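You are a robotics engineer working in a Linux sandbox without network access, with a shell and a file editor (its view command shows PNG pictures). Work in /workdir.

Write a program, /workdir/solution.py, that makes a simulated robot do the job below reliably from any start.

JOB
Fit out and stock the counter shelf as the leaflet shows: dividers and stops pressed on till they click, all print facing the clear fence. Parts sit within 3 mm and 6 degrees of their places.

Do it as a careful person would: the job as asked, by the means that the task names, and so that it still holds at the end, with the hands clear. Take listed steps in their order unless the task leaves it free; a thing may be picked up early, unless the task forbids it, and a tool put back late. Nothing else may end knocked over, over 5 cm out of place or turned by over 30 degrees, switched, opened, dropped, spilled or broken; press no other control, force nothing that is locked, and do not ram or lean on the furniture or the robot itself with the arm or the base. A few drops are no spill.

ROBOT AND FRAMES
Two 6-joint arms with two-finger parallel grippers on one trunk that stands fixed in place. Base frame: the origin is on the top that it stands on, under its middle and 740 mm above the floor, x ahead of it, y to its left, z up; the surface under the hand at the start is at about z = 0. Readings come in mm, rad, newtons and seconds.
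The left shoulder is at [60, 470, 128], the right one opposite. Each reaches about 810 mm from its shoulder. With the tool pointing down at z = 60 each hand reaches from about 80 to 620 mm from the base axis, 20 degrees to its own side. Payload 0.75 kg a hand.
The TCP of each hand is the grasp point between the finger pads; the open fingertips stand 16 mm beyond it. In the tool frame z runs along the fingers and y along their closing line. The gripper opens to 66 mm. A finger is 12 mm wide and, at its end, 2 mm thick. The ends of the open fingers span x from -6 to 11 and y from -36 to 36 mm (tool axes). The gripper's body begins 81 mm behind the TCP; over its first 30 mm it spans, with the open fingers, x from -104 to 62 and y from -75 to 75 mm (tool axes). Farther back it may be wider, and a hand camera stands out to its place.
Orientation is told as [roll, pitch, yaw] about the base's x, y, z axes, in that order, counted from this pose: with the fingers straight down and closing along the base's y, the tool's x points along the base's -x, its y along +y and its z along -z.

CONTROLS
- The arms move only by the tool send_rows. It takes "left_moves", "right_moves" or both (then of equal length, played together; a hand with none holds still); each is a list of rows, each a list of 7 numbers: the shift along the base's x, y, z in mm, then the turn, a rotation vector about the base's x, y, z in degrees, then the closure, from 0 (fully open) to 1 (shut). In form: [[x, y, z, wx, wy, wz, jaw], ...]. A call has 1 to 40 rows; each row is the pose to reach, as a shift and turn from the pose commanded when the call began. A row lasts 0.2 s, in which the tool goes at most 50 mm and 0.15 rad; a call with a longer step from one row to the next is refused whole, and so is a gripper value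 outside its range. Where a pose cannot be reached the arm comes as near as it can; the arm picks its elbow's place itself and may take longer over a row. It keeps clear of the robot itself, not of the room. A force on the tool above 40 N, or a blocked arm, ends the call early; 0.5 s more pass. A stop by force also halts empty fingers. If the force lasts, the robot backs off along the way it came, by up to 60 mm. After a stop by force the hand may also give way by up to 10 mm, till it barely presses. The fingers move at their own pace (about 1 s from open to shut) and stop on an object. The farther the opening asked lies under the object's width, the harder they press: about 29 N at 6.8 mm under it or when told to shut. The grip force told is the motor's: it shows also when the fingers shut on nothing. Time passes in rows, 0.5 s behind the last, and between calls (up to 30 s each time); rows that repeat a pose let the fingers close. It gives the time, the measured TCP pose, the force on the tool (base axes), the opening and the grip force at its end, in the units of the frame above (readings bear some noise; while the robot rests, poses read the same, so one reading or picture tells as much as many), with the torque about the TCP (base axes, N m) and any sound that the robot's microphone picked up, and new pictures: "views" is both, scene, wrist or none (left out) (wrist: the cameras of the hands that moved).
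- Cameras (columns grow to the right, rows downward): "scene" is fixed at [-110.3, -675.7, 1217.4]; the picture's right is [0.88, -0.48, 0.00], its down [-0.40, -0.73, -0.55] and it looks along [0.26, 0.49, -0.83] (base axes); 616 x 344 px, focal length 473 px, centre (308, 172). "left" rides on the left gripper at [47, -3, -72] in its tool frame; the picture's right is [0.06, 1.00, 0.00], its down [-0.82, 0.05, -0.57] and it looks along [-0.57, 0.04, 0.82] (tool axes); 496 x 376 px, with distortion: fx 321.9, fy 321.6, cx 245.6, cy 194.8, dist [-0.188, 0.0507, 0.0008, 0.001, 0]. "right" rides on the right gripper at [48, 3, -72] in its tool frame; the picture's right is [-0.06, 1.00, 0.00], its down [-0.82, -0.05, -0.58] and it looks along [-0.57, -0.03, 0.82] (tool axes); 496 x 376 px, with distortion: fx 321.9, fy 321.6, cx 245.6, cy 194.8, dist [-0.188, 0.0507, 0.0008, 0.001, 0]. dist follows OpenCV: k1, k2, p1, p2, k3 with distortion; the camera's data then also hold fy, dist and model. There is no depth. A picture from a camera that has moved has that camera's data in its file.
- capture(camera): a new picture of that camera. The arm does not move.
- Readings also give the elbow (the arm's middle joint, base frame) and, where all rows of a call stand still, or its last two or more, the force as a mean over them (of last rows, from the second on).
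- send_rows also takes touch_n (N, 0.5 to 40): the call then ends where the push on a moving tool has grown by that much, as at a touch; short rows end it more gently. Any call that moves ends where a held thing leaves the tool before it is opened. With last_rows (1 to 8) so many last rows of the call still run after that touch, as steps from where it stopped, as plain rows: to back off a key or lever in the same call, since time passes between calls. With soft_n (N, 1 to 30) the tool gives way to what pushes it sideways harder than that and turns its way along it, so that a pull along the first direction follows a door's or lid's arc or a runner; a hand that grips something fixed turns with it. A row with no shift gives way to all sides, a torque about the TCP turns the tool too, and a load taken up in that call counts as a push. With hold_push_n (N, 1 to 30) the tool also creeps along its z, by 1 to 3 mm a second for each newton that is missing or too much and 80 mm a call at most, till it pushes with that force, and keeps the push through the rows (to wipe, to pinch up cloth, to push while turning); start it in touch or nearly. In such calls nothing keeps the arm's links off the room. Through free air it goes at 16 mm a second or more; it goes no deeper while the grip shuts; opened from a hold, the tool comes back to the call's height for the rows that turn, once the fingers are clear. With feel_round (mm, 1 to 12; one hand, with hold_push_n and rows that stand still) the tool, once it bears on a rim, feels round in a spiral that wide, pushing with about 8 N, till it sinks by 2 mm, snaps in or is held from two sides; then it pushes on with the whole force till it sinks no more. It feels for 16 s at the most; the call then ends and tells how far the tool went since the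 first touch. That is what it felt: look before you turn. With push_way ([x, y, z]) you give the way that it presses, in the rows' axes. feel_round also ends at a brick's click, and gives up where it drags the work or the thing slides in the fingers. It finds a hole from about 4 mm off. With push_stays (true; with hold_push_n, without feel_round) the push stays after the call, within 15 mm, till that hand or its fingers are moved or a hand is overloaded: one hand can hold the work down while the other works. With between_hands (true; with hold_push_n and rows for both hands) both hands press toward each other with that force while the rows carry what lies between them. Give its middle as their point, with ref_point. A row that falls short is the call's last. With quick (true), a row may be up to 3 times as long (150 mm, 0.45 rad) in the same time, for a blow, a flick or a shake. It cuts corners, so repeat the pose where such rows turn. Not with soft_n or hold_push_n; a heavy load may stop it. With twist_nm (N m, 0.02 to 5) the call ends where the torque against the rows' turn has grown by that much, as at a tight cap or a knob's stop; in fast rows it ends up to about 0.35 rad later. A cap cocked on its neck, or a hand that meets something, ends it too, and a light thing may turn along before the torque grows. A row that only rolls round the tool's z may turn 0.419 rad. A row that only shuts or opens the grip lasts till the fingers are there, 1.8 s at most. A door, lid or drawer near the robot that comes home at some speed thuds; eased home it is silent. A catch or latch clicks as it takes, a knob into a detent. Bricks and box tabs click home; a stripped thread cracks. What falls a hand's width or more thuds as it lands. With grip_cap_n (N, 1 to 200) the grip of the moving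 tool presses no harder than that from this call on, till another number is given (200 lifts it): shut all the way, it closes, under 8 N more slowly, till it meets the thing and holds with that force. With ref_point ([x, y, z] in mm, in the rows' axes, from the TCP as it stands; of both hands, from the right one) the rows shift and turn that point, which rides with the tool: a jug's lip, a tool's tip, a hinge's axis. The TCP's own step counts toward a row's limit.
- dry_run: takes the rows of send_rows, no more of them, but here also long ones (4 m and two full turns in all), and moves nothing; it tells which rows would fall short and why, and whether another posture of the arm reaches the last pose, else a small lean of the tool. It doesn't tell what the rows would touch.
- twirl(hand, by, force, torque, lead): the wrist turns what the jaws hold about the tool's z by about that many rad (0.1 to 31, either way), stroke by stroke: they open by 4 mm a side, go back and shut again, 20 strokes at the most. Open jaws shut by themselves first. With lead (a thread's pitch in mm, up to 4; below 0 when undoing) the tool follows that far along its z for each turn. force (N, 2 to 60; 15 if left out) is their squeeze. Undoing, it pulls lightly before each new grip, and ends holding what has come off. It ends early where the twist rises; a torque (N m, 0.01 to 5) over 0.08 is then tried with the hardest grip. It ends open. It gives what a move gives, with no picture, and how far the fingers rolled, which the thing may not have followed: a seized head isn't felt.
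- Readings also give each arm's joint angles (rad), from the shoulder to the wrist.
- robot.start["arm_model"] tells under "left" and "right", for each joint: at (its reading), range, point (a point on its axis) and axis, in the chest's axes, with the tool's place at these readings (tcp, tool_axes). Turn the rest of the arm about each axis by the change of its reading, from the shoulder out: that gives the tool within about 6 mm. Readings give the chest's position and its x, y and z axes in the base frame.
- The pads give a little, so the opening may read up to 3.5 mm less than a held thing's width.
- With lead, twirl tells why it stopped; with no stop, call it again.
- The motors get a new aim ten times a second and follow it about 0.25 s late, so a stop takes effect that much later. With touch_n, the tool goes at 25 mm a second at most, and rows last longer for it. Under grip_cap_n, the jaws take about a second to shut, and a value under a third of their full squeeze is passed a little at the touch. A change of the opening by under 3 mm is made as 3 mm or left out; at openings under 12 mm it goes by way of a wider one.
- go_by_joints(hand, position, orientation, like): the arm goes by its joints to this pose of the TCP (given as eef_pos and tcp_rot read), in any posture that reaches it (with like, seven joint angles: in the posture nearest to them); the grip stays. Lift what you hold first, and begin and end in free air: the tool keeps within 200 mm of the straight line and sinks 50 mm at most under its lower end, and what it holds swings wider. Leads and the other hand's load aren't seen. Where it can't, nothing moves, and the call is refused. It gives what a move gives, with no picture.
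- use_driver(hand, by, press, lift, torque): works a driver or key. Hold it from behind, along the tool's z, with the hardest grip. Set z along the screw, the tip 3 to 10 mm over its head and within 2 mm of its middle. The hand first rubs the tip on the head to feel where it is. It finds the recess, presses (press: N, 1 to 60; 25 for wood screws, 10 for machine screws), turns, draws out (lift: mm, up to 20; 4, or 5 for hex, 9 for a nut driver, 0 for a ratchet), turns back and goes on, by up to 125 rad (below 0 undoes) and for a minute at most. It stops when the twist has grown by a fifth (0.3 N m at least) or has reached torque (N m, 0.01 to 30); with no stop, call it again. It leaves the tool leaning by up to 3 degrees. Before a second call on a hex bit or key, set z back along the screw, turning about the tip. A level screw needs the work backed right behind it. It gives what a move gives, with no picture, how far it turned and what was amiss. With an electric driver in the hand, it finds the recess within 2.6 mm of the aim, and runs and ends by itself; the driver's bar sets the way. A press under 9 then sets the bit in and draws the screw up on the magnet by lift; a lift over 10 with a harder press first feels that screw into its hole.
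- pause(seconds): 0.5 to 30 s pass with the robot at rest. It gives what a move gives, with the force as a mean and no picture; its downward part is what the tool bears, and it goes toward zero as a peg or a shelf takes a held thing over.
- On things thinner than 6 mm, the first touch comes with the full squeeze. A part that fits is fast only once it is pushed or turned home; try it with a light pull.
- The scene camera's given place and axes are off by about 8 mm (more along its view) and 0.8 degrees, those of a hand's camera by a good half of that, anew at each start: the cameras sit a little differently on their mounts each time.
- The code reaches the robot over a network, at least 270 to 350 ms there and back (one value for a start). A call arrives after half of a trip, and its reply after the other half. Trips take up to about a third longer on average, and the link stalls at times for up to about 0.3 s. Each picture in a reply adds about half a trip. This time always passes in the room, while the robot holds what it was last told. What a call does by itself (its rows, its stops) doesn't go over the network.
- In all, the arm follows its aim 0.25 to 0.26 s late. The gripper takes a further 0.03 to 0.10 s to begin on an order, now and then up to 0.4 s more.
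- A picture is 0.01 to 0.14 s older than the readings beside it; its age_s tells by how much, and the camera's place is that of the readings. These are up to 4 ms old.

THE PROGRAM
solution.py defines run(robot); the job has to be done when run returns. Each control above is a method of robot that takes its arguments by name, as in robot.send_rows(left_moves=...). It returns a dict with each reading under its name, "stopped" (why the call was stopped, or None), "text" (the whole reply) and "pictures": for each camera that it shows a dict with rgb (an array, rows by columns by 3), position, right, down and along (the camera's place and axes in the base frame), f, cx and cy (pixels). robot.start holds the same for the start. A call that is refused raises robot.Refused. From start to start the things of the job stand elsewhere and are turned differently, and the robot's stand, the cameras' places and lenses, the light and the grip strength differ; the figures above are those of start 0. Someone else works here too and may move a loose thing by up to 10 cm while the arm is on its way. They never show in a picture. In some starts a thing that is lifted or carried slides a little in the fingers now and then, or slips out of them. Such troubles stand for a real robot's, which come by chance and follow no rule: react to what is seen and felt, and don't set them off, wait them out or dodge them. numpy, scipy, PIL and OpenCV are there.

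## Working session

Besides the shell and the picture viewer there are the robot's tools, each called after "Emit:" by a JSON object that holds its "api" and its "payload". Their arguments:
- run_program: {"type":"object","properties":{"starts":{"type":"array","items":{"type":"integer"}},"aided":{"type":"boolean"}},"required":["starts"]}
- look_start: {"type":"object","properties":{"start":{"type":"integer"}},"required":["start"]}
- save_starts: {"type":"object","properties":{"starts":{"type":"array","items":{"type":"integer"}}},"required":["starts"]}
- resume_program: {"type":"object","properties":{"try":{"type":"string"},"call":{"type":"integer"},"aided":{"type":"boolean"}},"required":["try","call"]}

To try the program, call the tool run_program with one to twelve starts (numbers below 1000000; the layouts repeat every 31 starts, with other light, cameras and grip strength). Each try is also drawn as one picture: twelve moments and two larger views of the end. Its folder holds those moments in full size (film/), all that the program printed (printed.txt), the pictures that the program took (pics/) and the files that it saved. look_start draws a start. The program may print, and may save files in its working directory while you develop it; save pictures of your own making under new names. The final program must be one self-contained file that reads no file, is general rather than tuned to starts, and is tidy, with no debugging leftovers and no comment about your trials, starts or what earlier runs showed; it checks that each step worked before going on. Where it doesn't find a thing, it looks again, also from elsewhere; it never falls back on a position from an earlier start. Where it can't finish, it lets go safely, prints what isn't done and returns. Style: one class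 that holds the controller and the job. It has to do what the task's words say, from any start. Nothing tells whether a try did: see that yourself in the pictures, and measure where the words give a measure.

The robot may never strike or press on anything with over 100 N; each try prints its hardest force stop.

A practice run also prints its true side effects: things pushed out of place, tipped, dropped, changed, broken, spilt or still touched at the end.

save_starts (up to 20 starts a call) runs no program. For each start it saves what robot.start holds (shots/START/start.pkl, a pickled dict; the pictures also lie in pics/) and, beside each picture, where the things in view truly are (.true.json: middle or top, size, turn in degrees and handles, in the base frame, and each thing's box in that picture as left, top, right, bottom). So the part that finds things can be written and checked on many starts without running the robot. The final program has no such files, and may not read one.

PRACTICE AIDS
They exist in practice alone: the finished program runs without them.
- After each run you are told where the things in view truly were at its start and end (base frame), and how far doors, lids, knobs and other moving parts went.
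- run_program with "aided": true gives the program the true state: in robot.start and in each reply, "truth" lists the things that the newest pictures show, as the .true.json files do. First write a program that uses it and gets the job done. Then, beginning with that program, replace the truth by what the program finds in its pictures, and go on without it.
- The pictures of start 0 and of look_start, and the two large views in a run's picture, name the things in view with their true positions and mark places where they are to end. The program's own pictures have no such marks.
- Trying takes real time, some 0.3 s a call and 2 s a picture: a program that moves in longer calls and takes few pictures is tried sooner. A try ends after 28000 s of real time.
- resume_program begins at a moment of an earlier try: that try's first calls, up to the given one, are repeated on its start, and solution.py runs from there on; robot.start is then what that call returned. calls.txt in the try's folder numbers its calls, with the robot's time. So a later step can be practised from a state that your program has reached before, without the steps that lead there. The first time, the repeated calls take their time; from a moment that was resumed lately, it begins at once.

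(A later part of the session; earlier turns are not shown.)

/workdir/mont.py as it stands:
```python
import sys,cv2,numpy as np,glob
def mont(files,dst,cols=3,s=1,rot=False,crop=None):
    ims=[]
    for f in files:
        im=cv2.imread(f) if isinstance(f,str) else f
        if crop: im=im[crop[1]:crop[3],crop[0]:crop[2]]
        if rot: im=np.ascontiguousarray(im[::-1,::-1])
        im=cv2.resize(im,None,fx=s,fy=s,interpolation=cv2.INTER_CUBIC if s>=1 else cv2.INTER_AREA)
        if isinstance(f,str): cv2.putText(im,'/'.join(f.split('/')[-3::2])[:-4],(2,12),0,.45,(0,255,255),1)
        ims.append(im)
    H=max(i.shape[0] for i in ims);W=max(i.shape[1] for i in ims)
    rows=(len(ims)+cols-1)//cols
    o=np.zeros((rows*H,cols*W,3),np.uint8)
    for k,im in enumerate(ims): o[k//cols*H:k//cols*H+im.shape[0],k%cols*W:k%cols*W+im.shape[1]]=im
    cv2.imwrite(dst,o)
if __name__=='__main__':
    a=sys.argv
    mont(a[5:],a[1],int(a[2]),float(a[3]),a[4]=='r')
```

View /workdir/runs/086_start282/film.png

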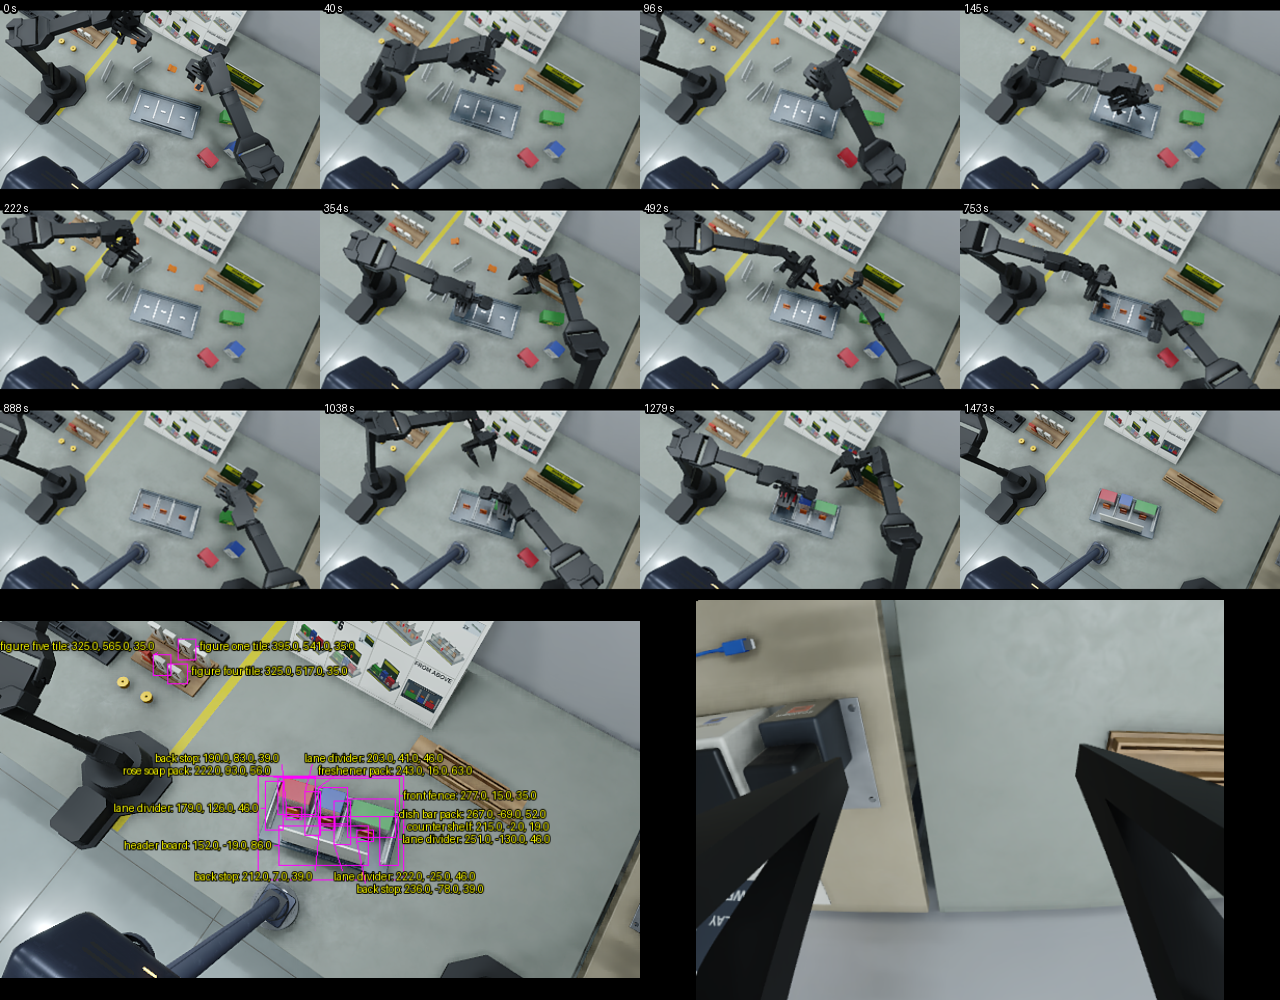

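```bash
cd /workdir && python3 - <<'E'
import glob,cv2,numpy as np,json
from mont import mont
ims=[]
for s in range(276,288):
    fs=sorted(glob.glob(f'runs/086_start{s}/pics/*.png'),key=lambda f:int(f.split('/')[-1].split('_')[0]))[-12:]
    def orange(f):
        h=cv2.cvtColor(cv2.imread(f),cv2.COLOR_BGR2HSV); m=((h[...,0]>6)&(h[...,0]<19)&(h[...,1]>175)&(h[...,2]>80)).astype(np.uint8)
        n,_,st,_=cv2.connectedComponentsWithStats(cv2.morphologyEx(m,cv2.MORPH_CLOSE,np.ones((7,7)))); a=sorted(st[1:,4],reverse=True)+[0,0,0]
        return a[2]+.01*a[1]+.001*a[0]
    f=max(fs,key=orange); im=np.ascontiguousarray(cv2.imread(f)[::-1,::-1]); cv2.putText(im,f'{s} {f.split("/")[-1]}',(4,16),0,.55,(0,255,255),1); ims.append(im)
mont(ims,'m.png',4,.95)
E
```

```text
(no output)
```

View /workdir/m.png

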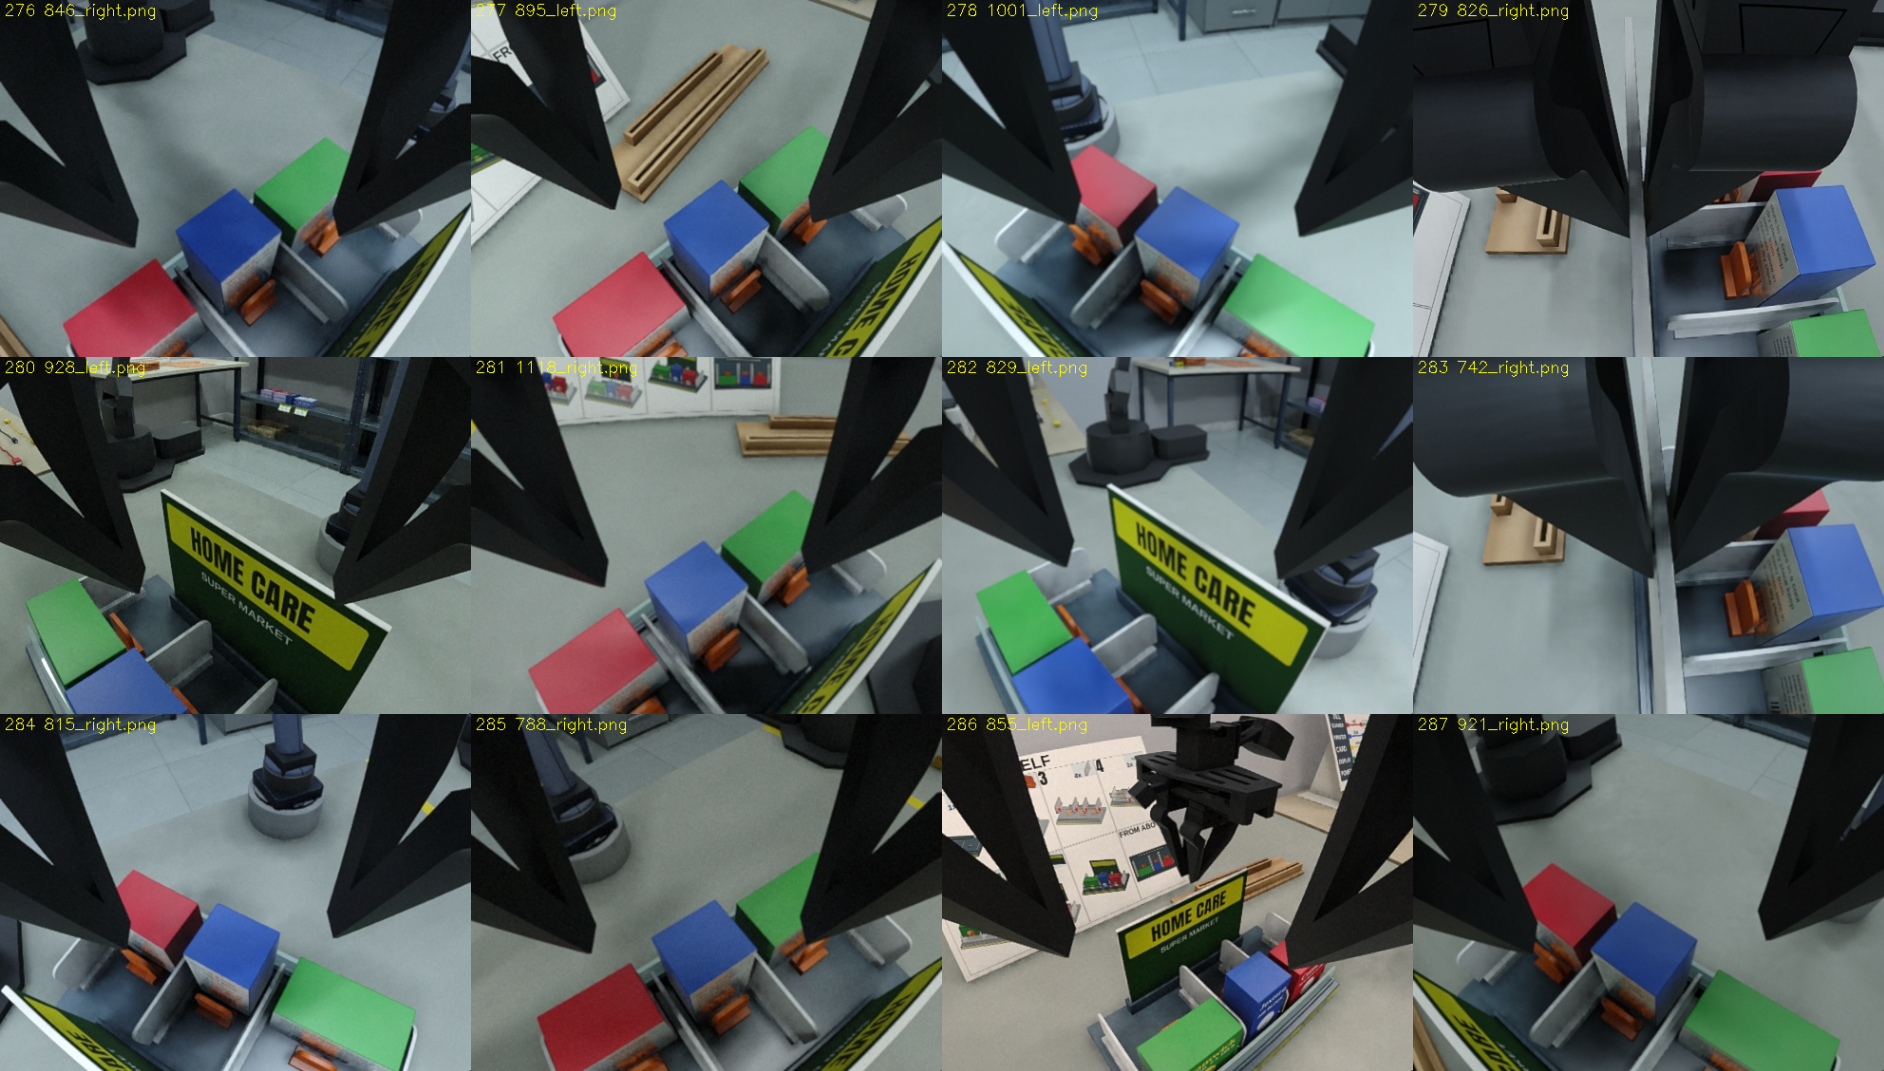

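```bash
cd /workdir && python3 - <<'E'
import glob,cv2,numpy as np,json
from mont import mont
ims=[]
def hsv(f): return cv2.cvtColor(cv2.imread(f),cv2.COLOR_BGR2HSV)
for s in (279,280,283,286):
    fs=sorted(glob.glob(f'runs/086_start{s}/pics/*.png'),key=lambda f:int(f.split('/')[-1].split('_')[0])); n=len(fs); fs=fs[int(.58*n):int(.85*n)]
    def orange(f):
        h=hsv(f); m=((h[...,0]>5)&(h[...,0]<15)&(h[...,1]>185)&(h[...,2]>60)).astype(np.uint8)
        n,_,st,_=cv2.connectedComponentsWithStats(cv2.morphologyEx(m,cv2.MORPH_CLOSE,np.ones((9,9)))); a=sorted(st[1:,4],reverse=True)+[0,0,0]
        return a[2]
    f=max(fs,key=orange); im=np.ascontiguousarray(cv2.imread(f)[::-1,::-1]); cv2.putText(im,f'{s} {f.split("/")[-1]}',(4,16),0,.55,(0,255,255),1); ims.append(im)
mont(ims,'m.png',4,.95)
fs=sorted(glob.glob('runs/086_start282/pics/*.png'),key=lambda f:int(f.split('/')[-1].split('_')[0]))
print([f.split('/')[-1][:-4] for f in fs[85:]])
E
grep -n -E " (8[0-9][0-9]|9[0-9][0-9])\.[0-9] s capture" runs/086_start282/calls.txt | tr '\n' ';'
```

```text
['360_left', '364_right', '365_left', '377_left', '380_left', '387_left', '396_right', '399_right', '408_right', '412_left', '413_right', '433_left', '435_left', '441_left', '446_right', '447_left', '461_right', '463_right', '473_right', '475_right', '477_right', '479_right', '482_right', '485_right', '487_right', '494_right', '497_left', '500_left', '501_right', '508_left', '509_right', '513_left', '514_right', '551_right', '555_right', '557_right', '563_right', '569_left', '570_right', '574_left', '575_right', '585_left', '586_right', '590_right', '625_right', '629_right', '637_right', '644_left', '645_right', '657_left', '658_right', '662_left', '663_right', '667_right', '687_right', '689_right', '696_right', '704_left',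 '705_right', '717_left', '718_right', '727_left', '728_right', '732_left', '734_left', '740_left', '747_right', '748_left', '754_right', '755_left', '762_left', '763_right', '766_right', '770_left', '772_left', '775_right', '778_right', '782_right', '794_right', '796_left', '799_left', '801_left', '802_right', '819_left', '820_right', '825_left', '826_right', '829_left', '833_right', '836_left', '838_left']
397:397 800.1 s capture;398:398 800.6 s capture;412:412 836.7 s capture;414:414 839.5 s capture;423:423 856.5 s capture;425:425 861.7 s capture;427:427 868.6 s capture;429:429 874.0 s capture;431:431 887.9 s capture;434:434 898.6 s capture;436:436 900.8 s capture;443:443 913.4 s capture;446:446 922.2 s capture;449:449 929.2 s capture;450:450 929.6 s capture;456:456 941.5 s capture;457:457 942.0 s capture;461:461 948.7 s capture;462:462 949.2 s capture;499:499 982.5 s capture;502:502 994.9 s capture;504:504 997.0 s capture;
```

View /workdir/m.png

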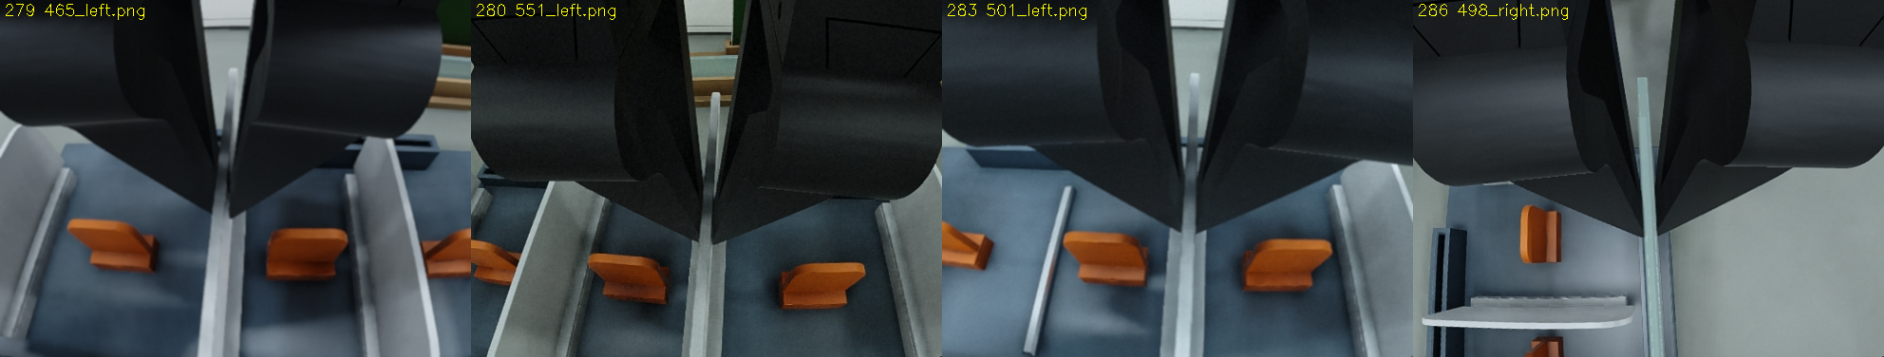

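```bash
cd /workdir && D=runs/086_start282/pics; python3 mont.py m.png 5 .75 r $D/473_right.png $D/475_right.png $D/477_right.png $D/479_right.png $D/482_right.png $D/485_right.png $D/487_right.png $D/727_left.png $D/734_left.png $D/740_left.png $(ls runs/086_start286/pics/*.png | sort -t/ -k4 -n | sed -n '120,160p' | awk 'NR%8==1' | head -5); grep -n "was not lifted" -B14 -A2 src/f_job.py
```

```text
277-        for _ in range(3):
278-            goal = self.pose_of(thing) @ grasp.pose
279-            require(self.glide(hand, drawn_up(goal, .7 * RISE)), f'the {thing.kind} is out of reach')
280-            self.settle(hand, drawn_up(goal, .7 * RISE), within=FAIR)
281-            self.expect(self.capture(hand), thing)
282-            if norm(apply(self.pose_of(thing) @ grasp.pose, TIP) - apply(goal, TIP)) < 4:
283-                return self.close_on(hand, thing, grasp)
284-        self.lose(thing)
285-        raise RuntimeError(f'the looks at the {thing.kind} disagree')
286-
287-    def pick_up(self, hand, thing, grasp):
288-        thing.trail = [self.pose_of(thing)]
289-        self.carry(hand, thing, self.take_hold(hand, thing, grasp))
290-        require(self.glide(hand, shift(z=RISE) @ self.pose_of(hand), 8) and self.grips(hand),
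291:                f'the {thing.kind} was not lifted')
292-        if thing.kind in PANELS:
293-            self.glide(hand, shift(z=RISE) @ self.pose_of(hand))
```

View /workdir/m.png

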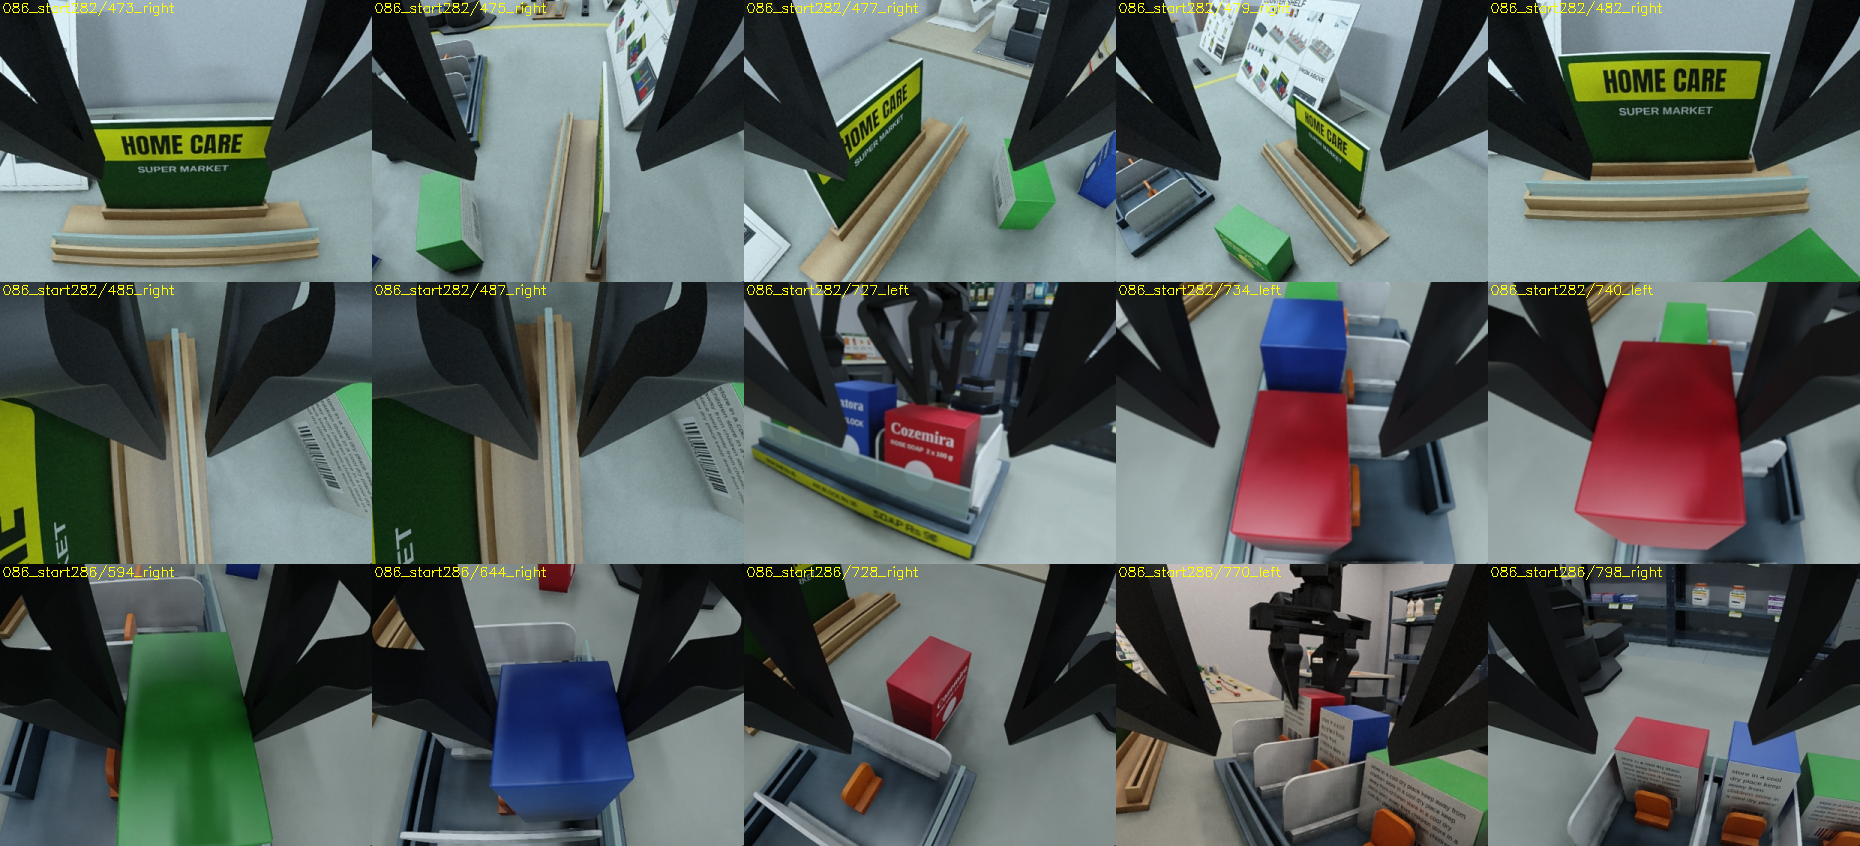

